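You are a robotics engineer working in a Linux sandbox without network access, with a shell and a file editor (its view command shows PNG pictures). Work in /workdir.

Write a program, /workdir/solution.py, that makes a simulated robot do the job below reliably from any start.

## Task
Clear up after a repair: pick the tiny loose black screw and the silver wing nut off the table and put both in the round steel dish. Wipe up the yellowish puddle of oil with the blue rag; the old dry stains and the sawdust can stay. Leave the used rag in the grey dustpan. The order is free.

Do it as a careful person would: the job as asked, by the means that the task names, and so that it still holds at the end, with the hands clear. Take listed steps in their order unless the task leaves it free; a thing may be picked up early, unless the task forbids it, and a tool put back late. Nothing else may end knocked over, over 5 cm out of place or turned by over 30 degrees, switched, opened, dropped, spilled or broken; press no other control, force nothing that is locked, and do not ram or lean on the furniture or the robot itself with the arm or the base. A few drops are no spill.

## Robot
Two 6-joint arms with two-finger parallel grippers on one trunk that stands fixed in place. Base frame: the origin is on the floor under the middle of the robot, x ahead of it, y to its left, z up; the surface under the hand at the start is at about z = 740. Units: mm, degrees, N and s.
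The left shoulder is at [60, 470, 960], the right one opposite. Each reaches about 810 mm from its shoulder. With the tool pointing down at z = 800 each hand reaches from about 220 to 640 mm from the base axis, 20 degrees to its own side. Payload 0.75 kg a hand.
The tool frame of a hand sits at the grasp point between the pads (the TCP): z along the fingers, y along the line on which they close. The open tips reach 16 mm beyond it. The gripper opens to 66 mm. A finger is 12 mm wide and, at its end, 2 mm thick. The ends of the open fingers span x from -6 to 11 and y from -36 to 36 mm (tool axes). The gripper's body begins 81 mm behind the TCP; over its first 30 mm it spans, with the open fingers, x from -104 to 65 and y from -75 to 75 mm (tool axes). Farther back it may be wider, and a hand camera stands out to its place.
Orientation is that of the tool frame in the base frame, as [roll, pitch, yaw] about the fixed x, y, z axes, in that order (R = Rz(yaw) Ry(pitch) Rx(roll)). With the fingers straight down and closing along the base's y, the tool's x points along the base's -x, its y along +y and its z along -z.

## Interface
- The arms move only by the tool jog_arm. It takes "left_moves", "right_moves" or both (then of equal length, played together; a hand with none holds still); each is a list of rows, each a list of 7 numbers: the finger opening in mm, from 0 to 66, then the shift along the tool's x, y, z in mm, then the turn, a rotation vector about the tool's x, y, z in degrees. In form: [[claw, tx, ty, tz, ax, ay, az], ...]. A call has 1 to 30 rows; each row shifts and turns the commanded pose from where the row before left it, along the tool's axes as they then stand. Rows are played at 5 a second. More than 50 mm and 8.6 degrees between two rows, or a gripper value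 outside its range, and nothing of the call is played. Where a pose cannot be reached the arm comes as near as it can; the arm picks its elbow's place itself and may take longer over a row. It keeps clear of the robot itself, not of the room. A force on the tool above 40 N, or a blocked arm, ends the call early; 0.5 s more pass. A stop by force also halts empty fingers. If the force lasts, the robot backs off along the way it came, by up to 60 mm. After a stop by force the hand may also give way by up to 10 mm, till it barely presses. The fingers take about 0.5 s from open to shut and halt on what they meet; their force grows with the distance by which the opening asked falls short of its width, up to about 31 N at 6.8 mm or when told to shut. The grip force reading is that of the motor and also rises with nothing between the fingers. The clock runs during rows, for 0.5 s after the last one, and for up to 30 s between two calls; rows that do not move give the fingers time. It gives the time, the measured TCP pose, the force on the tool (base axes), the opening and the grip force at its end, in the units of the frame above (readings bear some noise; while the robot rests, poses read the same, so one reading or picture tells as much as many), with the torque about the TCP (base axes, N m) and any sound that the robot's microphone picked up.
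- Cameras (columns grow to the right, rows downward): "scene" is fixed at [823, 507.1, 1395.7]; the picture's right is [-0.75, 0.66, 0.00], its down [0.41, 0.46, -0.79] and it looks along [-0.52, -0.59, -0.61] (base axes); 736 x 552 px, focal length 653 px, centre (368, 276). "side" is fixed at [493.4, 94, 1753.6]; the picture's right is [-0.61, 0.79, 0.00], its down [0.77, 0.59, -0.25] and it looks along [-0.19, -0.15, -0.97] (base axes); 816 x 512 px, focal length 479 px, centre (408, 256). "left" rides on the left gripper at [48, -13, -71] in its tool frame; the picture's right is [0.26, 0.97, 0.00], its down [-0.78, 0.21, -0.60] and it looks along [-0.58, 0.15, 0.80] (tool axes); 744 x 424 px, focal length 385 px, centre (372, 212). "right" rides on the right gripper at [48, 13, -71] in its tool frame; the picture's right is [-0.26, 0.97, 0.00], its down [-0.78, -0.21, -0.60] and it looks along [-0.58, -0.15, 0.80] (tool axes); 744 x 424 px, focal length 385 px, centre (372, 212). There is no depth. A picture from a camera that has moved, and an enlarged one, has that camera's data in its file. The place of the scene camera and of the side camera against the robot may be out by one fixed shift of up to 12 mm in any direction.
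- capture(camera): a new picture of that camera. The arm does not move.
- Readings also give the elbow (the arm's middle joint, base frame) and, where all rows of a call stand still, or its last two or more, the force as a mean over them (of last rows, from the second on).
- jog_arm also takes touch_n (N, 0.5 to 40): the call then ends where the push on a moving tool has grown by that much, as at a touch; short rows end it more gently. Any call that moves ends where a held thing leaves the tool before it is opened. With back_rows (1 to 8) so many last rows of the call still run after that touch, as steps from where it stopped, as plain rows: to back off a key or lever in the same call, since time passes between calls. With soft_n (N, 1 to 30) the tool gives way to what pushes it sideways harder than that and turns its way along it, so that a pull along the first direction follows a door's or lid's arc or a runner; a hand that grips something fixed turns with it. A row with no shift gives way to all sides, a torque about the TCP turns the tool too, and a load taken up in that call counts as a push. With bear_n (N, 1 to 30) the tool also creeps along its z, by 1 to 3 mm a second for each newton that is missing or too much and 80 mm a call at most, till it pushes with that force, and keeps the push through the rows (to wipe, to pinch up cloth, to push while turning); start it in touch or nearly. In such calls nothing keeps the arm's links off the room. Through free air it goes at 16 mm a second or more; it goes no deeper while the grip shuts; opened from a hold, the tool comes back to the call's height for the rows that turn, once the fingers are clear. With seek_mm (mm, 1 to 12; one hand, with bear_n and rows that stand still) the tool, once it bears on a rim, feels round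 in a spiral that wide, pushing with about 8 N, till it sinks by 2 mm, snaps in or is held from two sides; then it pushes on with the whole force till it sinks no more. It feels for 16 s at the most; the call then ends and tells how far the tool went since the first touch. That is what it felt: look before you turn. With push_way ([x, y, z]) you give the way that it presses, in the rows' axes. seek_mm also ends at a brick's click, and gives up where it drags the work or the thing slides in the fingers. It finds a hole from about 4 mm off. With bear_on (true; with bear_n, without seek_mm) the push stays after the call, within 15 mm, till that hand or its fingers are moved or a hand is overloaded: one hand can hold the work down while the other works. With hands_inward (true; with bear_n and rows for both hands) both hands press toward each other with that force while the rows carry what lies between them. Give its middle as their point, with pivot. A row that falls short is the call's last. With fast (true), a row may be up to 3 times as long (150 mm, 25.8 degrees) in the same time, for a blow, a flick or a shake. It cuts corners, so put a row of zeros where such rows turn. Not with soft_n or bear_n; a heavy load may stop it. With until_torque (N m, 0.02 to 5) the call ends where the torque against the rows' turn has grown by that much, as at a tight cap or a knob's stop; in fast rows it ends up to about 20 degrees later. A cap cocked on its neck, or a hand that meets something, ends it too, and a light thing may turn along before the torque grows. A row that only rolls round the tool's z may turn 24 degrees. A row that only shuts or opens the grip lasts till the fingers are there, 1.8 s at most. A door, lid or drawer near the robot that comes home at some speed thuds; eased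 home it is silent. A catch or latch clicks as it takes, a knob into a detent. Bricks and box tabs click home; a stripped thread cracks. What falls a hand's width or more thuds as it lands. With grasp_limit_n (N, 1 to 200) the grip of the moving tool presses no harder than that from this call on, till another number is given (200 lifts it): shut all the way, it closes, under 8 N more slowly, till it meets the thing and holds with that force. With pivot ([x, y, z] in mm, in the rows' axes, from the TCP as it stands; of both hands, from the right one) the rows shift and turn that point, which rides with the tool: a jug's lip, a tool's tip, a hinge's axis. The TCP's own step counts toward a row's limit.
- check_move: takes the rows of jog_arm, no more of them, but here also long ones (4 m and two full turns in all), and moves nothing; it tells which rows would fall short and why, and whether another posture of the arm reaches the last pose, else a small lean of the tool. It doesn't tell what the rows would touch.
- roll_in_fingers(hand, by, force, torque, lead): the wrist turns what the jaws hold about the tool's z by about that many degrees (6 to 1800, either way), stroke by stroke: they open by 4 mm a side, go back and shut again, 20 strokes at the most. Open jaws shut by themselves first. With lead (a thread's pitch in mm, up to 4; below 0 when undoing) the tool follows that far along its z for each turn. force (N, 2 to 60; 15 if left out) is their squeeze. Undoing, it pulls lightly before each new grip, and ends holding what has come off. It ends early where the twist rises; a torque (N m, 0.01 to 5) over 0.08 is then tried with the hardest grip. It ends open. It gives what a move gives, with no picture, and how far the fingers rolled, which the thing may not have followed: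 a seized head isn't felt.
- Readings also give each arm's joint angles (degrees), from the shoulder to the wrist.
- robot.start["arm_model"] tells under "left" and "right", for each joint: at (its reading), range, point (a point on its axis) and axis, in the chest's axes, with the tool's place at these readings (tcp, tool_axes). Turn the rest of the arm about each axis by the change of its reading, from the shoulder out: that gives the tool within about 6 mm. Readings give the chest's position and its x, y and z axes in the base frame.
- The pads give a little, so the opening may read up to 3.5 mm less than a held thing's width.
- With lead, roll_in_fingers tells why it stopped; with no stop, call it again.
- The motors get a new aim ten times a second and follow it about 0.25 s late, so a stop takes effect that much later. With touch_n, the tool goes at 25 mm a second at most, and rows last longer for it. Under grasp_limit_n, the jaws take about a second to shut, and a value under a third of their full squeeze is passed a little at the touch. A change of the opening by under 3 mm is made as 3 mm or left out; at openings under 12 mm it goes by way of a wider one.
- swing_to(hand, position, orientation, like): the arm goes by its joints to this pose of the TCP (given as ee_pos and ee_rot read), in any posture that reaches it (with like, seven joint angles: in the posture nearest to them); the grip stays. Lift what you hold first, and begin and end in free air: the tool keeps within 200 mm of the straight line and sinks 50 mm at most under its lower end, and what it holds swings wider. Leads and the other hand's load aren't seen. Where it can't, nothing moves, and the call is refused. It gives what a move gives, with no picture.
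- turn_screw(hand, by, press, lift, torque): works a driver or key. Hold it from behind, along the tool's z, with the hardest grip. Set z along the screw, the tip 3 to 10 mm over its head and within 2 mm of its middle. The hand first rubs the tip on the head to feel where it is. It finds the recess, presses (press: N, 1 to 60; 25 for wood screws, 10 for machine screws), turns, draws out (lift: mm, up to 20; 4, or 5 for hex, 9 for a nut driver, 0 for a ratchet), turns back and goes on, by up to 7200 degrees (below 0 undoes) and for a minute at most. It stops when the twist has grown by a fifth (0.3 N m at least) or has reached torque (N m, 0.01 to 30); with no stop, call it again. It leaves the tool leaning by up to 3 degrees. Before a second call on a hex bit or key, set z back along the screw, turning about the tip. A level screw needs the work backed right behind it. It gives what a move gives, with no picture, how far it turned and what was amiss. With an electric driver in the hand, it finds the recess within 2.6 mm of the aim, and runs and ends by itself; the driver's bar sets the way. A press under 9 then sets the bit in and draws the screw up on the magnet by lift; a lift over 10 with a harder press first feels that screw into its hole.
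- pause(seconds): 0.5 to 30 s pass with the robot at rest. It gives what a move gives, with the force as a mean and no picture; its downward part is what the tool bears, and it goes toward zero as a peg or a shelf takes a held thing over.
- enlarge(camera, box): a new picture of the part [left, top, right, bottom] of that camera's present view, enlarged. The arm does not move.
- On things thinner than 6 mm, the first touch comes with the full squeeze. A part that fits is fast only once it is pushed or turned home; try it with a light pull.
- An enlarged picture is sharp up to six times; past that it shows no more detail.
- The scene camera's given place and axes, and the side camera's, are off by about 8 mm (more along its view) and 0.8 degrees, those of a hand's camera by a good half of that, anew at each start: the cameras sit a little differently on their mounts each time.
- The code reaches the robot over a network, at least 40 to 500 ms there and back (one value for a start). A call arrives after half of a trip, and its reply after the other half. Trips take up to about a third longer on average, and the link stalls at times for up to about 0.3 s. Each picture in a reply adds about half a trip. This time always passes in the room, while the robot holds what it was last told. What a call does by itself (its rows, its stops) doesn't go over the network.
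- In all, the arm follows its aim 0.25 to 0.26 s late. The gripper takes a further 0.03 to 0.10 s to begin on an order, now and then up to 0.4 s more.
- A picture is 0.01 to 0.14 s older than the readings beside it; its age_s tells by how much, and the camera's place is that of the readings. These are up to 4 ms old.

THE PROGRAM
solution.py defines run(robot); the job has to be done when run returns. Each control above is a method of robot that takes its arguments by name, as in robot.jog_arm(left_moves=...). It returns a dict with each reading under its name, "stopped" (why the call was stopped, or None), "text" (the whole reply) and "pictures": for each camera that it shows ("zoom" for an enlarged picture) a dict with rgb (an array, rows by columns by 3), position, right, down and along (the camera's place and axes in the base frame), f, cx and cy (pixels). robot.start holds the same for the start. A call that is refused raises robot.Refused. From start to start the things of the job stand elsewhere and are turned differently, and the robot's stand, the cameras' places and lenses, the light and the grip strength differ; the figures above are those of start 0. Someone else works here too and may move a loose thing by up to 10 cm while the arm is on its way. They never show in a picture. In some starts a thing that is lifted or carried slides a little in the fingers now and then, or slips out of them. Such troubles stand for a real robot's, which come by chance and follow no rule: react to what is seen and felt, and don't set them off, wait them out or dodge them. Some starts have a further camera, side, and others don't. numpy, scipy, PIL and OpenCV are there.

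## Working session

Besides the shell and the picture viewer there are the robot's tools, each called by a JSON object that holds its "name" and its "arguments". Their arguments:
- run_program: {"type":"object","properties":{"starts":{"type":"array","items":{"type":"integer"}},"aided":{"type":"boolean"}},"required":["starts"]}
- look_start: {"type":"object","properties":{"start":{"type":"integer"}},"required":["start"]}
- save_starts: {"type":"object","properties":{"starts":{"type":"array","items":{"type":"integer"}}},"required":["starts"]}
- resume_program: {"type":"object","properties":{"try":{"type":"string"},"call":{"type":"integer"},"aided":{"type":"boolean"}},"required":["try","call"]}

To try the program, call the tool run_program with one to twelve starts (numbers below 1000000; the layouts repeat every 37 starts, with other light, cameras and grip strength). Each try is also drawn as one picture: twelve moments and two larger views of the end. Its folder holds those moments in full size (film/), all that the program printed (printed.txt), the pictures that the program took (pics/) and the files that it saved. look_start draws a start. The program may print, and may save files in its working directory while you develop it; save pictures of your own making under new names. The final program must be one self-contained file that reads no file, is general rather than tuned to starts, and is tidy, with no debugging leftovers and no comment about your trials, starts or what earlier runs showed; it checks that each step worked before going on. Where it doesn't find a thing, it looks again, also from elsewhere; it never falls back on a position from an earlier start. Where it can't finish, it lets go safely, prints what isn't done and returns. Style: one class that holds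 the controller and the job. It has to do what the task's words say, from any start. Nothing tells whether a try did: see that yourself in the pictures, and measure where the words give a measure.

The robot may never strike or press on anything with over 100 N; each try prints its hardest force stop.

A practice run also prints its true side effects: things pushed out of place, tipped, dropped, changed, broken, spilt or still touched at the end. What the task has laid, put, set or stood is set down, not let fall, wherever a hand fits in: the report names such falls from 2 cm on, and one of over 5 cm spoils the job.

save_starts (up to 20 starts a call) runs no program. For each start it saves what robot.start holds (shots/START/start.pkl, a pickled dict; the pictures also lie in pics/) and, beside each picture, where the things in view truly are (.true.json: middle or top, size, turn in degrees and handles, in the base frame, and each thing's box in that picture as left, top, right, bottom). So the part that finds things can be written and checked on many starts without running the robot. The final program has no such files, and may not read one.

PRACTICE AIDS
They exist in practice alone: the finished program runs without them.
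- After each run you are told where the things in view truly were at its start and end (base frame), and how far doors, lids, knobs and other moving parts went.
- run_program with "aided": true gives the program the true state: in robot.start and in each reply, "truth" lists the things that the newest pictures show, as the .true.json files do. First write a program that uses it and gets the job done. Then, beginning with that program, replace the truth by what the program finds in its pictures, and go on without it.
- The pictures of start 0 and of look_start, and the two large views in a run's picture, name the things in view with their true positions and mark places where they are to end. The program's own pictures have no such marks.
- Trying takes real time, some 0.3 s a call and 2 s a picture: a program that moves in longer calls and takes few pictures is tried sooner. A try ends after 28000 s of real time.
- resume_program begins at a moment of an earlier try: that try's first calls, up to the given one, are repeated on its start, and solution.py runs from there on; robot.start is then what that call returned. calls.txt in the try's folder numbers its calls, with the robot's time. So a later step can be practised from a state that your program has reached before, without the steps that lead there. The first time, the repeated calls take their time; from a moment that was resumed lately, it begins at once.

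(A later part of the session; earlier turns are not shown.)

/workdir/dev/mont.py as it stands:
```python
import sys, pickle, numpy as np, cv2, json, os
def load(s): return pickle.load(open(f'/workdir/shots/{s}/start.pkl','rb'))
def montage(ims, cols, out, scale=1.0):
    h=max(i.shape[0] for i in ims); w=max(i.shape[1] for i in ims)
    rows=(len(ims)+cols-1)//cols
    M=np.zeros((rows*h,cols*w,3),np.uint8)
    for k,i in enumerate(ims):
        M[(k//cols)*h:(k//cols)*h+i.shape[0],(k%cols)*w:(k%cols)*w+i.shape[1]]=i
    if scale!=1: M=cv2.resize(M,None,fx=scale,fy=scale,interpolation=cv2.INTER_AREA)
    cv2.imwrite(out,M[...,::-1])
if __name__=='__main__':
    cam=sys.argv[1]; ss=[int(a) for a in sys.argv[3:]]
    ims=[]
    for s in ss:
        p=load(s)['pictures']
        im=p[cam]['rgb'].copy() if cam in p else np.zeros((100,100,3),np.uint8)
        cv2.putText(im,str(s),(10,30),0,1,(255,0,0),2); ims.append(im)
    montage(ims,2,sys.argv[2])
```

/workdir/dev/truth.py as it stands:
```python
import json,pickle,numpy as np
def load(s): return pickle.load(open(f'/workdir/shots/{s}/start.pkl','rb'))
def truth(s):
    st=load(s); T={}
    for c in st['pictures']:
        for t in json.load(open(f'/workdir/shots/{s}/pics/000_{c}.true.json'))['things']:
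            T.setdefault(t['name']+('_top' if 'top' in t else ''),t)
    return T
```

```bash
cd /workdir; ls -R runs/003_start0 | head -60; cat runs/003_start0/calls.txt | cut -c1-300; python3 - <<'E'
import re
t=open('/workdir/runs/003_start0/printed.txt').read()
for l in t.split('\n'):
    l=re.sub(r", 'truth': .*","",l)
    if "'text'" in l:
        m=re.search(r"'text': (['\"])(.*?)\1, '",l); 
        print('TEXT',l[:1500] if not m else m.group(2)[:1500]); print('   KEYS',re.findall(r"['\"]([a-z_ ']+)['\"]: ",l))
    else: print(l[:800])
E
```

```text
runs/003_start0:
calls.txt
film
film.png
pics
printed.txt
solution.py

runs/003_start0/film:
00_0s.png
01_0s.png
02_5s.png
03_5s.png
04_5s.png
05_5s.png
06_12s.png
07_12s.png
08_12s.png
09_12s.png
10_14s.png
11_14s.png

runs/003_start0/pics:
000_left.json
000_left.png
000_right.json
000_right.png
000_scene.json
000_scene.png
000_side.json
000_side.png
002_right.json
002_right.png
003_zoom.json
003_zoom.png
004_zoom.json
004_zoom.png
1 1.7 s jog_arm
2 1.8 s capture
3 2.0 s enlarge
4 2.3 s enlarge
5 2.5 s check_move
6 3.7 s pause
7 5.5 s swing_to
8 12.3 s jog_arm
9 14.0 s jog_arm
['Refused', 'start']
TEXT dict_keys(['stopped', 'text', 'clock', 'left_ee_pos', 'left_ee_rot', 'left_contact_force', 'left_ft_torque', 'left_finger_gap', 'left_gripper_force', 'left_joint angles', 'left_elbow', 'right_ee_pos', 'right_ee_rot', 'right_contact_force', 'right_ft_torque', 'right_finger_gap', 'right_gripper_force', 'right_joint angles', 'right_elbow', 'chest position', 'chest axes', 'truth', 'pictures', 'arm_model'])
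   KEYS []
TEXT clock: 1.7\nleft_ee_pos: [345.7, 75.2, 966.0]\nleft_ee_rot: [179.3, -0.5, -180.0]\nleft_contact_force: [5.8, -9.1, 3.5]\nleft_ft_torque: [0.35, 0.18, 0.05]\nleft_finger_gap: 66.0\nleft_gripper_force: 0.1\nleft_joint angles: [54.1, 27.7, 0.0, 68.5, 0.1, 84.7, 54.0]\nleft_elbow: [173.0, 314.1, 1198.1]\nright_ee_pos: [378.2, -294.5, 901.9]\nright_ee_rot: [179.8, 0.2, -180.0]\nright_contact_force: [2.8, 1.5, 6.5]\nright_ft_torque: [-0.04, 0.29, -0.03]\nright_finger_gap: 66.0\nright_gripper_force: 0.0\nright_joint angles: [28.8, 8.1, 0.0, 111.3, 0.1, 60.4, 28.7]\nright_elbow: [147.9, -420.9, 1248.9]\nright joints allow a turn about the tool's z of: [140.0, -200.0]\nchest position: [0.1, 0.0, 960.0]\nchest axes: [[1.0, 0.0, 0.0], [0.0, 1.0, 0.0], [0.0, 0.0, 1.0]]
   KEYS ['stopped', 'text', 'clock', 'left_ee_pos', 'left_ee_rot', 'left_contact_force', 'left_ft_torque', 'left_finger_gap', 'left_gripper_force', 'left_joint angles', 'left_elbow', 'right_ee_pos', 'right_ee_rot', 'right_contact_force', 'right_ft_torque', 'right_finger_gap', 'right_gripper_force', 'right_joint angles', 'right_elbow', "right joints allow a turn about the tool's z of", 'chest position', 'chest axes']
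[]
TEXT taken
   KEYS ['stopped', 'text', 'taken']
['right']
TEXT 2.65 times; it has an f, cx and cy of its own
   KEYS ['stopped', 'text']
{'zoom': {'position': array([ 329.9, -281.6,  972.1]), 'right': array([0.256 , 0.9667, 0.0033]), 'down': array([ 0.7729, -0.2067,  0.5999]), 'along': array([ 0.5806, -0.151 , -0.8001]), 'f': 1019.3, 'cx': 297.8, 'cy': 296.8, 'age_s': 0.038, 'rgb': (424, 744, 3)}}
{'zoom': {'position': array([ 823. ,  507.1, 1395.7]), 'right': array([-0.7488,  0.6628,  0.    ]), 'down': array([ 0.4059,  0.4586, -0.7905]), 'along': array([-0.524 , -0.5919, -0.6124]), 'f': 8014.5, 'cx': 1324.8, 'cy': 962.9, 'age_s': 0.089, 'rgb': (552, 736, 3)}}
TEXT right hand would fall short: row 1, 2 (row 1: the arm is stretched; short by 54.0 mm and 0.0 degrees; no clear posture reaches the last pose from here)
   KEYS ['stopped', 'text', 'right hand would fall short']
TEXT clock: 3.7\nleft_ee_pos: [345.6, 75.3, 965.8]\nleft_ee_rot: [179.3, -0.6, -180.0]\nleft_contact_force: [5.6, -6.5, 2.5]\nleft_mean force: [4.8, -7.48, 3.43]\nleft_ft_torque: [0.31, 0.14, 0.04]\nleft_finger_gap: 66.0\nleft_gripper_force: 0.0\nleft_joint angles: [54.1, 27.7, 0.0, 68.5, 0.1, 84.7, 54.0]\nleft_elbow: [173.0, 314.1, 1198.1]\nright_ee_pos: [378.1, -294.7, 901.0]\nright_ee_rot: [179.8, 0.2, -180.0]\nright_contact_force: [1.7, 0.7, 5.9]\nright_mean force: [2.31, 0.34, 6.06]\nright_ft_torque: [-0.08, 0.31, -0.01]\nright_finger_gap: 66.0\nright_gripper_force: 0.1\nright_joint angles: [28.9, 8.1, 0.0, 111.4, 0.1, 60.2, 28.7]\nright_elbow: [149.1, -421.1, 1248.9]\nchest position: [0.1, 0.0, 960.0]\nchest axes: [[1.0, 0.0, 0.0], [0.0, 1.0, 0.0], [0.0, 0.0, 1.0]]
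   KEYS ['stopped', 'text', 'clock', 'left_ee_pos', 'left_ee_rot', 'left_contact_force', 'left_mean force', 'left_ft_torque', 'left_finger_gap', 'left_gripper_force', 'left_joint angles', 'left_elbow', 'right_ee_pos', 'right_ee_rot', 'right_contact_force', 'right_mean force', 'right_ft_torque', 'right_finger_gap', 'right_gripper_force', 'right_joint angles', 'right_elbow', 'chest position', 'chest axes']
[]
TEXT clock: 5.5\nleft_ee_pos: [303.5, 448.8, 1045.2]\nleft_ee_rot: [179.8, -0.8, 179.9]\nleft_contact_force: [11.6, -2.6, 3.5]\nleft_ft_torque: [0.06, -0.41, 0.02]\nleft_finger_gap: 66.0\nleft_gripper_force: 0.0\nleft_joint angles: [5.1, -21.0, 0.0, 114.2, -0.2, 87.8, 4.9]\nleft_elbow: [7.9, 475.1, 1260.9]\nright_ee_pos: [377.7, -294.6, 900.5]\nright_ee_rot: [179.9, 0.1, -179.9]\nright_contact_force: [0.7, -0.5, 5.3]\nright_ft_torque: [-0.09, 0.26, 0.01]\nright_finger_gap: 66.0\nright_gripper_force: 0.1\nright_joint angles: [28.9, 8.1, 0.0, 111.5, 0.1, 60.2, 28.7]\nright_elbow: [149.1, -421.1, 1248.9]\nchest position: [0.1, 0.0, 960.0]\nchest axes: [[1.0, 0.0001, 0.0], [-0.0001, 1.0, 0.0], [0.0, 0.0, 1.0]]
   KEYS ['stopped', 'text', 'clock', 'left_ee_pos', 'left_ee_rot', 'left_contact_force', 'left_ft_torque', 'left_finger_gap', 'left_gripper_force', 'left_joint angles', 'left_elbow', 'right_ee_pos', 'right_ee_rot', 'right_contact_force', 'right_ft_torque', 'right_finger_gap', 'right_gripper_force', 'right_joint angles', 'right_elbow', 'chest position', 'chest axes']
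[]
TEXT clock: 12.3\nleft_ee_pos: [301.8, 449.6, 1044.3]\nleft_ee_rot: [179.8, -1.0, -180.0]\nleft_contact_force: [0.1, 1.3, 0.5]\nleft_ft_torque: [-0.09, 0.04, -0.01]\nleft_finger_gap: 66.0\nleft_gripper_force: 0.0\nleft_joint angles: [5.0, -21.2, 0.0, 114.5, -0.2, 87.8, 4.9]\nleft_elbow: [6.9, 475.1, 1261.1]\nright_ee_pos: [379.5, -294.6, 757.5]\nright_ee_rot: [179.8, 0.3, -179.7]\nright_contact_force: [0.8, 1.4, 2.5]\nright_ft_torque: [0.43, -0.15, 0.08]\nright_finger_gap: 65.8\nright_gripper_force: 0.0\nright_joint angles: [28.8, 26.8, 0.0, 117.5, 0.0, 35.3, 28.4]\nright_elbow: [225.2, -379.0, 1201.1]\nright joints allow a turn about the tool's z of: [140.0, -200.0]\nchest position: [0.0, 0.0, 960.0]\nchest axes: [[1.0, 0.0, 0.0002], [0.0, 1.0, 0.0], [-0.0002, 0.0, 1.0]]\nstopped in row 16 (right hand): the force on the tool changed by as much as was asked; the commanded pose now lies on the row's line, as far along as the tool got
   KEYS ['stopped', 'text', 'clock', 'left_ee_pos', 'left_ee_rot', 'left_contact_force', 'left_ft_torque', 'left_finger_gap', 'left_gripper_force', 'left_joint angles', 'left_elbow', 'right_ee_pos', 'right_ee_rot', 'right_contact_force', 'right_ft_torque', 'right_finger_gap', 'right_gripper_force', 'right_joint angles', 'right_elbow', "right joints allow a turn about the tool's z of", 'chest position', 'chest axes']
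[]
TEXT clock: 14.0\nleft_ee_pos: [301.8, 449.5, 1044.2]\nleft_ee_rot: [179.7, -1.0, -180.0]\nleft_contact_force: [-0.2, 1.4, 0.6]\nleft_mean force: [0.53, 1.28, 0.61]\nleft_ft_torque: [-0.09, 0.05, -0.02]\nleft_finger_gap: 66.0\nleft_gripper_force: 0.1\nleft_joint angles: [5.0, -21.2, 0.0, 114.5, -0.2, 87.8, 4.9]\nleft_elbow: [6.9, 475.1, 1261.1]\nright_ee_pos: [379.5, -294.8, 757.6]\nright_ee_rot: [179.9, 0.4, 179.9]\nright_contact_force: [2.9, 1.3, 0.9]\nright_mean force: [2.47, 1.08, 0.22]\nright_ft_torque: [-0.08, 0.25, -0.06]\nright_finger_gap: 0.0\nright_gripper_force: 24.2\nright_joint angles: [28.8, 26.8, 0.0, 117.6, -0.2, 35.3, 29.0]\nright_elbow: [225.2, -379.0, 1201.1]\nright joints allow a turn about the tool's z of: [140.0, -200.0]\nchest position: [0.1, 0.0, 960.0]\nchest axes: [[1.0, 0.0, 0.0], [0.0, 1.0, 0.0], [0.0, 0.0, 1.0]]
   KEYS ['stopped', 'text', 'clock', 'left_ee_pos', 'left_ee_rot', 'left_contact_force', 'left_mean force', 'left_ft_torque', 'left_finger_gap', 'left_gripper_force', 'left_joint angles', 'left_elbow', 'right_ee_pos', 'right_ee_rot', 'right_contact_force', 'right_mean force', 'right_ft_torque', 'right_finger_gap', 'right_gripper_force', 'right_joint angles', 'right_elbow', "right joints allow a turn about the tool's z of", 'chest position', 'chest axes']
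[]
```

View /workdir/runs/003_start0/film.png

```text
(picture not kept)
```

```bash
cd /workdir; python3 - <<'E'
import sys; sys.path.insert(0,'dev')
from mont import *
R='runs/003_start0/pics/'
montage([cv2.imread(R+n)[...,::-1] for n in['002_right.png','003_zoom.png','004_zoom.png']]+[cv2.imread('runs/003_start0/film/11_14s.png')[...,::-1]],2,'view/a.png')
E
```

```text
(no output)
```

View /workdir/view/a.png

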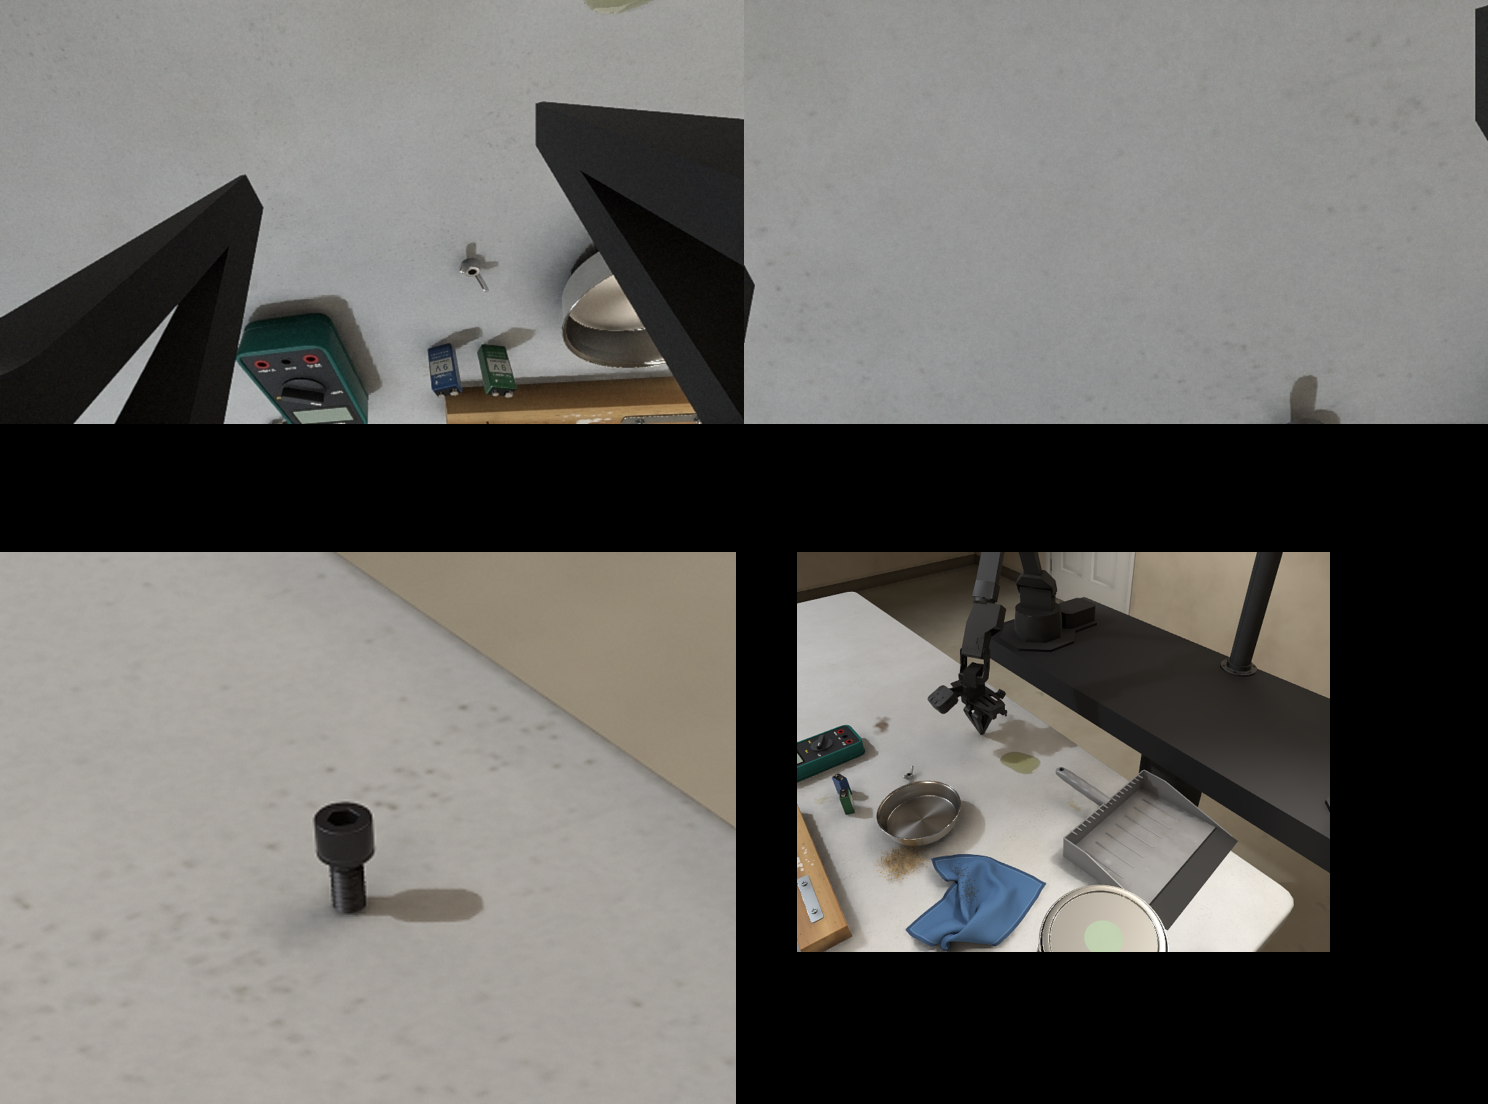

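```bash
cd /workdir/dev; python3 - <<'E'
from truth import *
import cv2
L=np.array([60,470]);R=np.array([60,-470])
for s in range(37):
    st=load(s);T=truth(s)
    p=st['pictures']['scene']
    hsv=cv2.cvtColor(cv2.GaussianBlur(p['rgb'],(5,5),0),cv2.COLOR_RGB2LAB).astype(float)
    m=((hsv[...,2]-128)-1.2*(hsv[...,1]-128)>21)&(hsv[...,1]<129)
    n,lab,stt,cen=cv2.connectedComponentsWithStats(m.astype(np.uint8))
    pud=None
    for i in np.argsort(-stt[:,4]):
        if i==0: continue
        d=p['along']+p['right']*(cen[i][0]-p['cx'])/p['f']+p['down']*(cen[i][1]-p['cy'])/p['f']
        q=p['position']+d*(740-p['position'][2])/d[2]
        if 200<q[0]<500 and abs(q[1])<300 and stt[i,4]>200: pud=q[:2];break
    o=[]
    for n,k in(('hex socket screw','centre'),('wing nut','centre'),('steel parts dish','centre'),('shop rag','centre'),('dustpan_top','top')):
        if n in T: c=np.array(T[n][k][:2]); o.append('%s R%d L%d'%(n[:4],np.linalg.norm(c-R),np.linalg.norm(c-L)))
    if pud is not None: o.append('pud %s R%d L%d rel %s'%(pud.round(),np.linalg.norm(pud-R),np.linalg.norm(pud-L),(pud-T['shop rag']['centre'][:2]).round()))
    print(s,' | '.join(o))
E
cat > /workdir/solution.py <<'E'
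import pickle, time, os, numpy as np
def run(robot):
    print(os.getcwd(), os.path.exists('/workdir/dev/truth.py'), os.listdir('.'))
    def show(tag,r): print(tag,r['clock'],r['right_ee_pos'],r['right_ee_rot'],r['right_contact_force'],r['stopped'])
    for P in ([380,-250,800],[500,-120,800]):
        r=robot.swing_to(hand='right',position=P,orientation=[180,0,180]); show('swing',r)
        for i in range(3): show('pause',robot.pause(seconds=1))
        c=np.array(P,float)
        for ax in range(3):
            for st in [2,2,2,2,2,-2,-2,-2,-2,-2,-2,-2,-2,10,-4]:
                d=np.zeros(3); d[ax]=st; c+=d
                r=robot.jog_arm(right_moves=[[66,-d[0],d[1],-d[2],0,0,0]]); show(str(c),r)
            show('pause',robot.pause(seconds=2))
E
```

```text
0 hex  R274 L821 | wing R558 L896 | stee R657 L817 | shop R809 L700 | dust R698 L409 | pud [ 357. -163.] R427 L699 rel [-290. -250.]
1 hex  R442 L674 | wing R619 L633 | stee R748 L676 | shop R957 L614 | dust R901 L295 | pud [333.  54.] R591 L497 rel [-314. -233.]
2 hex  R384 L664 | wing R494 L637 | stee R661 L635 | shop R887 L585 | dust R853 L299 | pud [300. -12.] R516 L538 rel [-297. -249.]
3 hex  R291 L744 | wing R543 L668 | stee R632 L732 | shop R810 L631 | dust R764 L341 | pud [ 327. -125.] R435 L652 rel [-270. -262.]
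4 hex  R473 L696 | wing R553 L673 | stee R780 L695 | shop R928 L567 | dust R852 L290 | pud [269.  65.] R574 L455 rel [-328. -222.]
5 hex  R320 L771 | wing R458 L712 | stee R630 L667 | shop R848 L607 | dust R806 L324 | pud [295. -51.] R480 L571 rel [-302. -238.]
6 hex  R490 L742 | wing R515 L646 | stee R625 L792 | shop R918 L631 | dust R870 L345 | pud [377.   7.] R572 L561 rel [-270. -230.]
7 hex  R295 L724 | wing R535 L650 | stee R654 L680 | shop R887 L585 | dust R789 L306 | pud [277.   1.] R518 L516 rel [-320. -236.]
8 hex  R460 L749 | wing R538 L703 | stee R659 L640 | shop R887 L585 | dust R853 L299 | pud [317.   2.] R537 L533 rel [-280. -235.]
9 hex  R511 L758 | wing R650 L747 | stee R798 L702 | shop R957 L614 | dust R922 L277 | pud [354.  35.] R584 L524 rel [-293. -252.]
10 hex  R390 L699 | wing R612 L576 | stee R700 L630 | shop R928 L567 | dust R884 L284 | pud [318.  31.] R563 L509 rel [-279. -256.]
11 hex  R317 L732 | wing R619 L789 | stee R669 L612 | shop R887 L585 | dust R853 L299 | pud [322.  18.] R553 L522 rel [-275. -219.]
12 hex  R369 L784 | wing R477 L653 | stee R596 L684 | shop R887 L585 | dust R853 L299 | pud [304.   9.] R537 L521 rel [-293. -228.]
13 hex  R296 L771 | wing R539 L720 | stee R663 L671 | shop R881 L651 | dust R770 L370 | pud [380. -45.] R532 L606 rel [-267. -232.]
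14 hex  R371 L632 | wing R488 L620 | stee R538 L703 | shop R887 L585 | dust R911 L268 | pud [306.  27.] R554 L506 rel [-291. -210.]
15 hex  R283 L755 | wing R529 L737 | stee R671 L677 | shop R848 L607 | dust R840 L297 | pud [295. -43.] R487 L563 rel [-302. -230.]
16 hex  R453 L630 | wing R553 L667 | stee R734 L653 | shop R957 L614 | dust R938 L300 | pud [379.  66.] R623 L514 rel [-268. -221.]
17 hex  R425 L847 | wing R416 L781 | stee R686 L835 | shop R809 L700 | dust R845 L319 | pud [ 386. -133.] R469 L685 rel [-261. -220.]
18 hex  R389 L641 | wing R591 L654 | stee R796 L684 | shop R957 L614 | dust R926 L304 | pud [383.  55.] R616 L526 rel [-264. -232.]
19 hex  R451 L763 | wing R380 L666 | stee R615 L632 | shop R848 L607 | dust R806 L324 | pud [308. -36.] R499 L563 rel [-289. -223.]
20 wing R578 L747 | stee R642 L622 | shop R887 L585 | dust R882 L270 | pud [311. -11.] R522 L542 rel [-286. -248.]
21 hex  R244 L780 | wing R562 L630 | stee R606 L738 | shop R848 L607 | dust R806 L324
22 wing R607 L646 | stee R635 L795 | shop R918 L631 | dust R863 L304 | pud [367.  -1.] R560 L561 rel [-280. -238.]
23 hex  R467 L732 | wing R592 L744 | stee R675 L649 | shop R918 L631 | dust R873 L290 | pud [330.  -9.] R534 L549 rel [-317. -246.]
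24 hex  R285 L747 | wing R490 L756 | stee R672 L755 | shop R881 L651 | dust R824 L367 | pud [369. -35.] R533 L591 rel [-278. -222.]
25 hex  R343 L779 | wing R567 L746 | stee R692 L667 | shop R918 L631 | dust R858 L310
26 hex  R265 L793 | wing R428 L720 | stee R662 L778 | shop R810 L631 | dust R861 L281 | pud [ 348. -124.] R450 L660 rel [-249. -261.]
27 hex  R374 L792 | wing R443 L648 | stee R654 L619 | shop R887 L585 | dust R853 L299 | pud [315.   7.] R541 L528 rel [-282. -230.]
28 hex  R326 L753 | wing R492 L650 | stee R745 L705 | shop R918 L631 | dust R870 L345 | pud [361. -18.] R543 L573 rel [-286. -255.]
29 hex  R212 L808 | wing R582 L722 | stee R672 L793 | shop R810 L631 | dust R759 L354 | pud [ 330. -120.] R442 L649 rel [-267. -257.]
30 hex  R407 L665 | wing R495 L633 | stee R711 L671 | shop R887 L585 | dust R918 L281 | pud [311. -25.] R511 L555 rel [-286. -262.]
31 hex  R467 L798 | wing R536 L666 | stee R659 L750 | shop R918 L631 | dust R860 L311 | pud [346.  -4.] R546 L553 rel [-301. -241.]
32 hex  R418 L753 | wing R610 L650 | stee R692 L719 | shop R881 L651 | dust R878 L297 | pud [369. -62.] R511 L614 rel [-278. -249.]
33 wing R612 L822 | stee R688 L737 | shop R881 L651 | dust R824 L367 | pud [367. -46.] R523 L600 rel [-280. -233.]
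34 hex  R329 L807 | wing R464 L714 | stee R650 L699 | shop R848 L607 | dust R806 L324 | pud [381. -42.] R535 L604 rel [-216. -229.]
35 hex  R510 L705 | wing R574 L665 | stee R676 L728 | shop R918 L631 | dust R936 L315 | pud [377.  -3.] R564 L569 rel [-270. -240.]
36 hex  R450 L752 | wing R570 L644 | stee R656 L739 | shop R918 L631 | dust R858 L314 | pud [357.  -0.] R555 L556 rel [-290. -237.]
```

{"name": "run_program", "arguments": {"starts": [0]}}

```text
start 0: the program ran to its end; ended at 109 s after 104 calls; force stops 0; side effects: none; picture: runs/004_start0/film.png
truly, at the start (base frame, mm): hex socket screw middle [289.0, -319.0, 748.0], turned -25.0 degrees; steel parts dish middle [620.0, -126.0, 761.0], turned -108.0 degrees; wing nut middle [578.0, -262.0, 750.0], turned -148.0 degrees; shop rag middle [647.0, 87.0, 751.0], its own corners [[675.0, 114.0, 741.0], [747.0, 54.0, 741.0], [656.0, -22.0, 765.0], [529.0, 130.0, 741.0]], 54% lying open; dustpan top [339.0, 170.0, 745.0], turned 97.0 degrees; dustpan middle [344.0, 132.0, 772.0], turned 97.0 degrees; lid middle [600.0, 320.0, 899.0], turned -90.0 degrees; paint tin middle [600.0, 320.0, 818.0], turned -90.0 degrees; nine-volt battery middle [700.0, -300.0, 764.0], turned -76.0 degrees; multimeter dial middle [686.0, -440.0, 779.0], turned to -60.0 degrees (shut -60.0, open 60.0); nine-volt battery middle [710.0, -250.0, 764.0], turned -111.0 degrees; multimeter middle [700.0, -440.0, 757.0], turned -90.0 degrees
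truly, at the end (base frame, mm): hex socket screw middle [289.0, -319.0, 748.0], turned -25.0 degrees; steel parts dish middle [620.0, -126.0, 761.0], turned -108.0 degrees; wing nut middle [578.0, -262.0, 750.0], turned -148.0 degrees; shop rag middle [647.0, 87.0, 751.0], its own corners [[675.0, 114.0, 741.0], [747.0, 54.0, 741.0], [656.0, -22.0, 765.0], [529.0, 130.0, 741.0]], 54% lying open; dustpan top [339.0, 170.0, 745.0], turned 97.0 degrees; dustpan middle [344.0, 132.0, 772.0], turned 97.0 degrees; nine-volt battery middle [710.0, -250.0, 764.0], turned -111.0 degrees; nine-volt battery middle [700.0, -300.0, 764.0], turned -76.0 degrees; pine batten middle [830.0, -150.0, 755.0], turned -95.0 degrees; cross-head screw middle [834.0, -100.0, 769.0], turned -95.0 degrees; mending plate middle [837.0, -70.0, 771.0], turned -95.0 degrees; cross-head screw middle [840.0, -41.0, 769.0], turned -95.0 degrees; lid middle [600.0, 320.0, 899.0], turned -90.0 degrees; multimeter dial middle [686.0, -440.0, 779.0], turned to -60.0 degrees (shut -60.0, open 60.0); multimeter middle [700.0, -440.0, 757.0], turned -90.0 degrees; paint tin middle [600.0, 320.0, 818.0], turned -90.0 degrees
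truly, parts that move: multimeter dial turns from -60 (shut) to 60 (open) degrees: -60 at the start, -60 to -60 on the way, -60 at the end
 500. -112.  800.] 82.5 [497.7, -114.0, 792.4] [-179.4, -0.8, 179.9] [1.0, 0.3, 2.8] None
[ 500. -114.  800.] 83.4 [496.7, -114.9, 789.4] [-179.3, -0.9, 179.9] [11.9, 9.0, 2.1] None
[ 500. -116.  800.] 84.3 [495.6, -117.1, 786.0] [-179.1, -1.2, 179.9] [14.5, 12.5, 0.9] None
[ 500. -118.  800.] 85.2 [495.0, -120.1, 782.2] [-178.9, -1.4, 179.9] [16.3, 12.5, -1.5] None
[ 500. -120.  800.] 86.1 [494.3, -121.3, 781.0] [-178.8, -1.6, 179.9] [18.6, 15.2, -2.3] None
[ 500. -122.  800.] 87.0 [492.6, -125.3, 776.0] [-178.5, -2.0, 179.9] [21.2, 17.5, -4.9] None
[ 500. -124.  800.] 87.9 [492.3, -127.4, 773.9] [-178.4, -2.1, 179.9] [22.0, 18.1, -5.4] None
[ 500. -126.  800.] 88.8 [491.3, -129.7, 771.6] [-178.2, -2.4, 179.9] [22.9, 19.1, -6.7] None
[ 500. -116.  800.] 89.6 [494.3, -121.6, 782.0] [-178.8, -1.6, 179.9] [-15.5, -12.4, -1.3] None
[ 500. -120.  800.] 90.5 [494.2, -121.7, 781.1] [-178.9, -1.5, 179.9] [16.4, 14.0, -1.5] None
pause 93.2 [494.2, -122.3, 780.7] [-178.8, -1.5, 179.9] [11.4, 9.5, -2.3] None
[ 500. -120.  802.] 94.0 [494.3, -122.5, 780.7] [-178.8, -1.6, 179.9] [14.5, 13.4, -3.2] None
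[ 500. -120.  804.] 94.9 [494.2, -122.9, 781.0] [-178.8, -1.6, 179.9] [15.2, 12.2, -3.7] None
[ 500. -120.  806.] 95.8 [494.0, -123.2, 780.7] [-178.7, -1.7, 179.9] [17.8, 15.0, -5.8] None
[ 500. -120.  808.] 96.7 [492.9, -124.0, 780.8] [-178.5, -2.0, 179.9] [14.7, 10.7, -6.2] None
[ 500. -120.  810.] 97.5 [492.5, -124.3, 781.0] [-178.4, -2.1, 179.9] [14.8, 12.9, -7.0] None
[ 500. -120.  808.] 98.4 [492.5, -124.4, 781.3] [-178.4, -2.1, 179.9] [7.3, 5.7, -6.7] None
[ 500. -120.  806.] 99.3 [492.7, -124.5, 781.7] [-178.4, -2.1, 179.9] [9.8, 8.8, -3.7] None
[ 500. -120.  804.] 100.1 [493.2, -124.1, 781.8] [-178.5, -1.9, 179.9] [10.6, 8.0, -3.2] None
[ 500. -120.  802.] 101.0 [493.7, -123.8, 781.9] [-178.7, -1.8, 179.9] [13.9, 12.3, -2.7] None
[ 500. -120.  800.] 101.9 [494.0, -123.6, 781.9] [-178.7, -1.7, 179.9] [4.5, 4.5, -2.1] None
[ 500. -120.  798.] 102.8 [494.8, -122.6, 781.8] [-179.0, -1.4, 179.9] [12.4, 10.2, 0.5] None
[ 500. -120.  796.] 103.6 [495.2, -122.4, 781.7] [-179.1, -1.3, 179.9] [6.8, 5.1, 0.0] None
[ 500. -120.  794.] 104.5 [495.8, -121.9, 781.5] [-179.2, -1.1, 179.9] [12.6, 9.9, 0.9] None
[ 500. -120.  804.] 105.4 [494.1, -123.6, 781.4] [-178.8, -1.6, 179.9] [12.6, 11.4, -4.1] None
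[ 500. -120.  800.] 106.3 [494.0, -123.6, 781.5] [-178.8, -1.6, 179.9] [-2.8, -2.4, -1.5] None
pause 109.0 [494.4, -123.5, 781.8] [-178.8, -1.6, 179.9] [-1.9, -2.4, -2.0] None
```

```bash
cd /workdir; head -78 runs/004_start0/printed.txt | sed 's/ None//' | awk '{$1=$1};1' | cut -c1-110
```

```text
/workdir/runs/004_start0 True ['.link', 'solution.py', 'printed.txt', 'pics']
swing 1.5 [380.7, -250.5, 800.2] [179.9, 0.1, -180.0] [3.6, 2.6, 5.6]
pause 3.1 [380.0, -250.6, 799.1] [180.0, -0.1, 180.0] [1.9, -0.4, 4.9]
pause 4.8 [379.7, -250.8, 798.7] [-179.9, -0.1, 180.0] [0.6, -0.2, 4.8]
pause 6.4 [379.4, -251.1, 798.3] [-179.9, -0.2, 180.0] [-0.3, -0.1, 4.1]
[ 382. -250. 800.] 7.3 [379.0, -251.4, 797.1] [-179.8, -0.4, 180.0] [-7.8, -4.5, 3.8]
[ 384. -250. 800.] 8.2 [379.4, -252.1, 796.3] [-179.7, -0.5, 179.9] [-13.5, -8.1, 2.8]
[ 386. -250. 800.] 9.0 [380.9, -252.4, 796.1] [-179.7, -0.5, 179.9] [-13.3, -7.7, 3.0]
[ 388. -250. 800.] 9.9 [383.0, -252.7, 796.3] [-179.7, -0.5, 179.9] [-14.0, -8.6, 3.2]
[ 390. -250. 800.] 10.8 [384.6, -252.4, 796.3] [-179.7, -0.6, 179.9] [-14.0, -6.9, 2.8]
[ 388. -250. 800.] 11.7 [384.9, -252.4, 796.3] [-179.7, -0.6, 179.9] [-5.5, -4.2, 1.9]
[ 386. -250. 800.] 12.6 [385.6, -251.7, 796.2] [-179.8, -0.4, 179.9] [5.7, 2.4, 2.9]
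[ 384. -250. 800.] 13.5 [383.1, -252.2, 795.0] [-179.6, -0.6, 179.9] [6.9, 3.9, 1.3]
[ 382. -250. 800.] 14.3 [380.6, -252.5, 793.8] [-179.5, -0.9, 179.9] [9.1, 5.4, -0.3]
[ 380. -250. 800.] 15.2 [379.3, -252.8, 792.7] [-179.4, -0.9, 179.9] [9.0, 5.2, -1.2]
[ 378. -250. 800.] 16.1 [376.8, -252.9, 791.4] [-179.3, -1.1, 179.9] [9.8, 5.2, -0.9]
[ 376. -250. 800.] 17.0 [374.0, -253.2, 789.8] [-179.2, -1.3, 179.9] [11.5, 7.0, -3.6]
[ 374. -250. 800.] 17.9 [371.4, -253.7, 788.4] [-179.1, -1.4, 179.9] [12.8, 7.2, -3.8]
[ 384. -250. 800.] 18.8 [376.9, -253.6, 791.6] [-179.3, -1.0, 179.9] [-10.6, -6.3, -1.1]
[ 380. -250. 800.] 19.7 [377.5, -253.4, 791.9] [-179.3, -1.0, 179.9] [3.3, 1.6, -0.7]
pause 22.3 [377.1, -253.5, 791.7] [-179.3, -1.0, 179.9] [7.1, 2.6, -0.8]
[ 380. -248. 800.] 23.2 [376.1, -252.2, 791.9] [-179.3, -1.0, 179.9] [-0.8, -1.1, -1.0]
[ 380. -246. 800.] 24.1 [375.5, -250.6, 791.8] [-179.3, -1.0, 179.9] [-5.1, -4.0, -1.0]
[ 380. -244. 800.] 25.0 [374.5, -248.9, 791.9] [-179.3, -1.0, 179.9] [-9.4, -7.2, -1.8]
[ 380. -242. 800.] 25.9 [375.4, -246.5, 793.4] [-179.4, -0.9, 179.9] [-10.3, -7.2, 0.6]
[ 380. -240. 800.] 26.8 [375.2, -244.1, 793.8] [-179.5, -0.7, 179.9] [-12.2, -9.4, 1.9]
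[ 380. -242. 800.] 27.6 [375.3, -244.0, 793.9] [-179.5, -0.7, 179.9] [-7.9, -5.1, 0.8]
[ 380. -244. 800.] 28.5 [376.2, -244.6, 794.2] [-179.5, -0.7, 179.9] [-4.8, -2.1, -0.1]
[ 380. -246. 800.] 29.4 [377.5, -246.8, 794.2] [-179.5, -0.7, 179.9] [3.4, 3.2, 0.7]
[ 380. -248. 800.] 30.3 [377.2, -247.7, 793.5] [-179.6, -0.7, 179.9] [7.4, 5.5, 1.9]
[ 380. -250. 800.] 31.1 [377.4, -249.5, 792.8] [-179.5, -0.8, 179.9] [8.1, 6.3, -0.6]
[ 380. -252. 800.] 32.1 [377.2, -252.2, 791.7] [-179.4, -1.0, 179.9] [8.1, 7.4, -1.6]
[ 380. -254. 800.] 33.0 [377.3, -254.0, 791.4] [-179.3, -1.0, 179.9] [9.4, 6.8, -1.2]
[ 380. -256. 800.] 33.9 [376.4, -256.9, 790.0] [-179.2, -1.3, 179.9] [9.8, 8.3, -3.4]
[ 380. -246. 800.] 34.7 [374.7, -251.3, 791.3] [-179.3, -1.1, 179.9] [-9.3, -8.0, -0.9]
[ 380. -250. 800.] 35.6 [375.1, -251.3, 791.6] [-179.3, -1.1, 179.9] [1.9, 1.9, -2.0]
pause 38.3 [375.1, -251.6, 791.4] [-179.3, -1.1, 179.9] [1.8, 1.0, -1.8]
[ 380. -250. 802.] 39.2 [374.8, -251.9, 791.4] [-179.2, -1.2, 179.9] [1.1, 2.0, -4.7]
[ 380. -250. 804.] 40.1 [373.7, -252.5, 791.9] [-179.0, -1.5, 179.9] [-0.4, 0.8, -5.9]
[ 380. -250. 806.] 41.0 [373.4, -252.8, 792.1] [-178.9, -1.6, 179.9] [2.0, 2.2, -6.9]
[ 380. -250. 808.] 41.9 [372.1, -253.8, 792.4] [-178.6, -2.0, 179.9] [1.1, 1.2, -9.6]
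[ 380. -250. 810.] 42.8 [372.3, -253.6, 794.3] [-178.7, -2.0, 179.9] [2.0, 3.2, -9.5]
[ 380. -250. 808.] 43.6 [372.5, -253.5, 794.5] [-178.7, -1.9, 179.9] [1.7, 2.1, -6.7]
[ 380. -250. 806.] 44.5 [373.3, -253.1, 794.5] [-178.9, -1.7, 179.9] [1.2, 0.6, -4.4]
[ 380. -250. 804.] 45.4 [374.7, -252.5, 794.6] [-179.1, -1.4, 179.9] [4.3, 3.3, -2.8]
[ 380. -250. 802.] 46.3 [376.1, -251.7, 794.5] [-179.4, -0.9, 179.9] [6.9, 3.7, -0.1]
[ 380. -250. 800.] 47.1 [376.4, -251.5, 794.5] [-179.5, -0.8, 179.9] [2.1, 2.0, 2.1]
[ 380. -250. 798.] 48.0 [377.2, -251.0, 794.6] [-179.6, -0.6, 179.9] [-0.3, 0.9, 3.1]
[ 380. -250. 796.] 48.9 [378.2, -250.5, 794.2] [-179.8, -0.4, 179.9] [1.0, 0.1, 4.2]
[ 380. -250. 794.] 49.8 [378.6, -250.3, 792.9] [-179.9, -0.3, 179.9] [-0.1, 0.1, 5.3]
[ 380. -250. 804.] 50.7 [375.3, -252.5, 792.9] [-179.2, -1.2, 179.9] [0.5, 0.5, -4.1]
[ 380. -250. 800.] 51.5 [375.4, -252.4, 793.0] [-179.3, -1.1, 179.9] [2.4, 0.4, -0.6]
pause 54.2 [376.0, -252.0, 793.0] [-179.4, -1.0, 179.9] [3.8, 1.3, 0.3]
swing 56.2 [496.6, -124.2, 792.5] [-179.4, -0.8, -180.0] [-21.9, -17.6, 2.2]
pause 57.8 [496.9, -123.8, 792.5] [-179.5, -0.8, -180.0] [-19.6, -17.1, 2.6]
pause 59.5 [497.0, -123.6, 792.5] [-179.5, -0.7, 180.0] [-18.1, -13.8, 2.2]
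pause 61.1 [497.1, -123.3, 792.5] [-179.5, -0.7, 180.0] [-14.1, -12.0, 2.2]
[ 502. -120. 800.] 62.0 [497.9, -122.7, 792.2] [-179.4, -0.8, -180.0] [-22.1, -17.9, 2.4]
[ 504. -120. 800.] 62.9 [499.1, -121.9, 792.1] [-179.5, -0.8, -180.0] [-23.9, -17.5, 1.6]
[ 506. -120. 800.] 63.8 [501.3, -122.1, 792.4] [-179.4, -0.8, 179.9] [-22.8, -17.8, 1.7]
[ 508. -120. 800.] 64.6 [503.1, -122.3, 792.5] [-179.4, -0.8, 179.9] [-24.2, -17.9, 1.5]
[ 510. -120. 800.] 65.5 [505.2, -122.7, 791.8] [-179.4, -0.8, 179.9] [-23.9, -17.0, 1.2]
[ 508. -120. 800.] 66.3 [505.2, -122.8, 791.8] [-179.4, -0.8, 179.9] [-1.7, -0.7, 3.2]
[ 506. -120. 800.] 67.2 [504.6, -123.2, 789.8] [-179.3, -0.9, 179.9] [12.9, 8.5, 2.5]
[ 504. -120. 800.] 68.1 [501.7, -124.1, 786.1] [-179.1, -1.2, 179.9] [14.7, 12.0, -0.6]
[ 502. -120. 800.] 69.0 [499.4, -124.5, 781.9] [-178.9, -1.4, 179.9] [17.2, 12.7, -0.5]
[ 500. -120. 800.] 69.8 [495.0, -126.0, 776.1] [-178.6, -1.9, 179.9] [21.2, 16.7, -4.8]
[ 498. -120. 800.] 70.8 [493.1, -125.9, 775.1] [-178.4, -2.0, 179.9] [22.7, 16.5, -4.5]
[ 496. -120. 800.] 71.7 [490.0, -126.7, 771.8] [-178.2, -2.3, 179.9] [25.5, 19.2, -6.2]
[ 494. -120. 800.] 72.6 [487.6, -127.0, 772.0] [-178.2, -2.3, 179.9] [24.6, 18.4, -6.1]
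[ 504. -120. 800.] 73.5 [497.5, -123.3, 785.9] [-179.1, -1.3, 179.9] [-18.3, -14.6, -0.3]
[ 500. -120. 800.] 74.3 [498.2, -122.9, 786.4] [-179.2, -1.1, 179.9] [14.7, 10.9, 0.9]
pause 77.0 [497.5, -123.8, 785.1] [-179.1, -1.2, 179.9] [11.3, 7.7, 0.2]
[ 500. -118. 800.] 77.9 [496.7, -122.9, 785.0] [-179.1, -1.2, 179.9] [-12.0, -9.9, -0.2]
[ 500. -116. 800.] 78.8 [496.9, -120.8, 787.4] [-179.2, -1.1, 179.9] [-19.3, -15.7, 0.7]
[ 500. -114. 800.] 79.7 [496.3, -118.2, 789.5] [-179.3, -1.0, 179.9] [-21.1, -16.6, 0.5]
[ 500. -112. 800.] 80.6 [496.8, -116.5, 791.6] [-179.4, -0.8, 179.9] [-21.9, -20.0, 1.5]
[ 500. -110. 800.] 81.6 [497.6, -114.6, 791.8] [-179.4, -0.8, 179.9] [-23.3, -19.8, 2.4]
```

```bash
cd /workdir; cat > dev/kin.py <<'E'
import numpy as np
from scipy.spatial.transform import Rotation as Rot
J=[0,1,3,4,5,6]
def rpy(a): return Rot.from_euler('xyz',a,degrees=True).as_matrix()
def rv(v): return Rot.from_rotvec(v,degrees=True).as_matrix()
def logR(R): return Rot.from_matrix(R).as_rotvec(degrees=True)
class Kin:
    def __init__(s,start,hand):
        m=start['arm_model'][hand]
        s.at=np.array(m['at'])[J]; s.ax=np.array(m['axis'])[J]; s.ax/=np.linalg.norm(s.ax,axis=1)[:,None]
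        c=np.array([0,0,960.])
        s.pt=np.array(m['point'])[J]+c; s.tcp=np.array(m['tcp'])+c
        s.R=Rot.from_matrix(np.array(m['tool_axes']).T).as_matrix()
    def fk(s,q):
        R=np.eye(3);t=np.zeros(3);A=[];P=[]
        for a,p,d in zip(s.ax,s.pt,q-s.at):
            A.append(R@a);P.append(R@p+t)
            r=rv(a*d); t=t+R@(p-r@p); R=R@r
        p=R@s.tcp+t; A=np.array(A)
        Jm=np.vstack([np.radians(np.cross(A,p-np.array(P))).T,A.T])
        return p,R@s.R,Jm
    def ik(s,p,R,q):
        q=np.array(q,float)
        for i in range(40):
            a,B,Jm=s.fk(q); e=np.r_[p-a,logR(R@B.T)]
            if np.abs(e).max()<1e-3: break
            d=np.linalg.solve(Jm.T@Jm+1e-4*np.eye(6),Jm.T@e); q+=d/max(1,np.abs(d).max()/15)
        return q
def toolR(hand,p,tilt=0,roll=0):
    sh=np.array([60,470 if hand=='left' else -470]); az=np.degrees(np.arctan2(p[1]-sh[1],p[0]-sh[0]))
    return rv([0,0,az])@rv([0,-tilt,0])@np.diag([-1.,1,-1])@rv([0,0,roll])
def rows(p,R,p2,R2,gap,step=40,turn=7):
    w=logR(R.T@R2); n=max(1,int(np.ceil(max(np.linalg.norm(p2-p)/step,np.linalg.norm(w)/turn))))
    out=[]
    for i in range(n):
        Ri=R@rv(w*i/n); out.append([gap,*(Ri.T@(p2-p)/n),*(w/n)])
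    return [[float(v) for v in r] for r in out]
E
cat > solution.py <<'E'
import sys,pickle; sys.path.insert(0,'/workdir/dev')
from kin import *
def run(robot):
    rng=np.random.default_rng(1); log=[]
    K={h:Kin(robot.start,h) for h in('left','right')}
    sites=[dict(right=([280,-280,850],0),left=([330,330,900],0)),dict(right=([450,-150,850],0),left=([560,200,880],10)),dict(right=([600,-120,860],25),left=([560,330,1000],0))]
    for site in sites:
        cmd={};q={}
        for h,(p,t) in site.items():
            p=np.array(p,float);R=toolR(h,p,t)
            r=robot.swing_to(hand=h,position=list(p),orientation=list(Rot.from_matrix(R).as_euler('xyz',degrees=True)))
            cmd[h]=(p,R); q[h]=K[h].ik(p,R,np.array(r[h+'_joint angles'])[J])
        q0={h:q[h].copy() for h in q}
        log.append((dict(cmd),r))
        for i in range(30):
            mv={}
            for h in q:
                qn=q0[h]+rng.uniform(-1,1,6)*np.array([1.5,2.5,2.5,3,3,3]) if i%3!=2 else q[h]+rng.uniform(-.4,.4,6)
                p,R,_=K[h].fk(qn); rr=rows(*cmd[h],p,R,66,step=1000,turn=1000)
                p0,R0=cmd[h]; w=logR(R0.T@R)
                mv[h+'_moves']=[[66.,*map(float,(R0@rv(w*k/2)).T@(p-p0)/2),*map(float,w/2)] for k in range(2)]
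                cmd[h]=(p,R);q[h]=qn
            r=robot.jog_arm(**mv); log.append((dict(cmd),r))
            if i%10==9: log.append((dict(cmd),robot.pause(seconds=2)))
    pickle.dump((robot.start['arm_model'],log),open('log.pkl','wb'))
E
```

```text
(no output)
```

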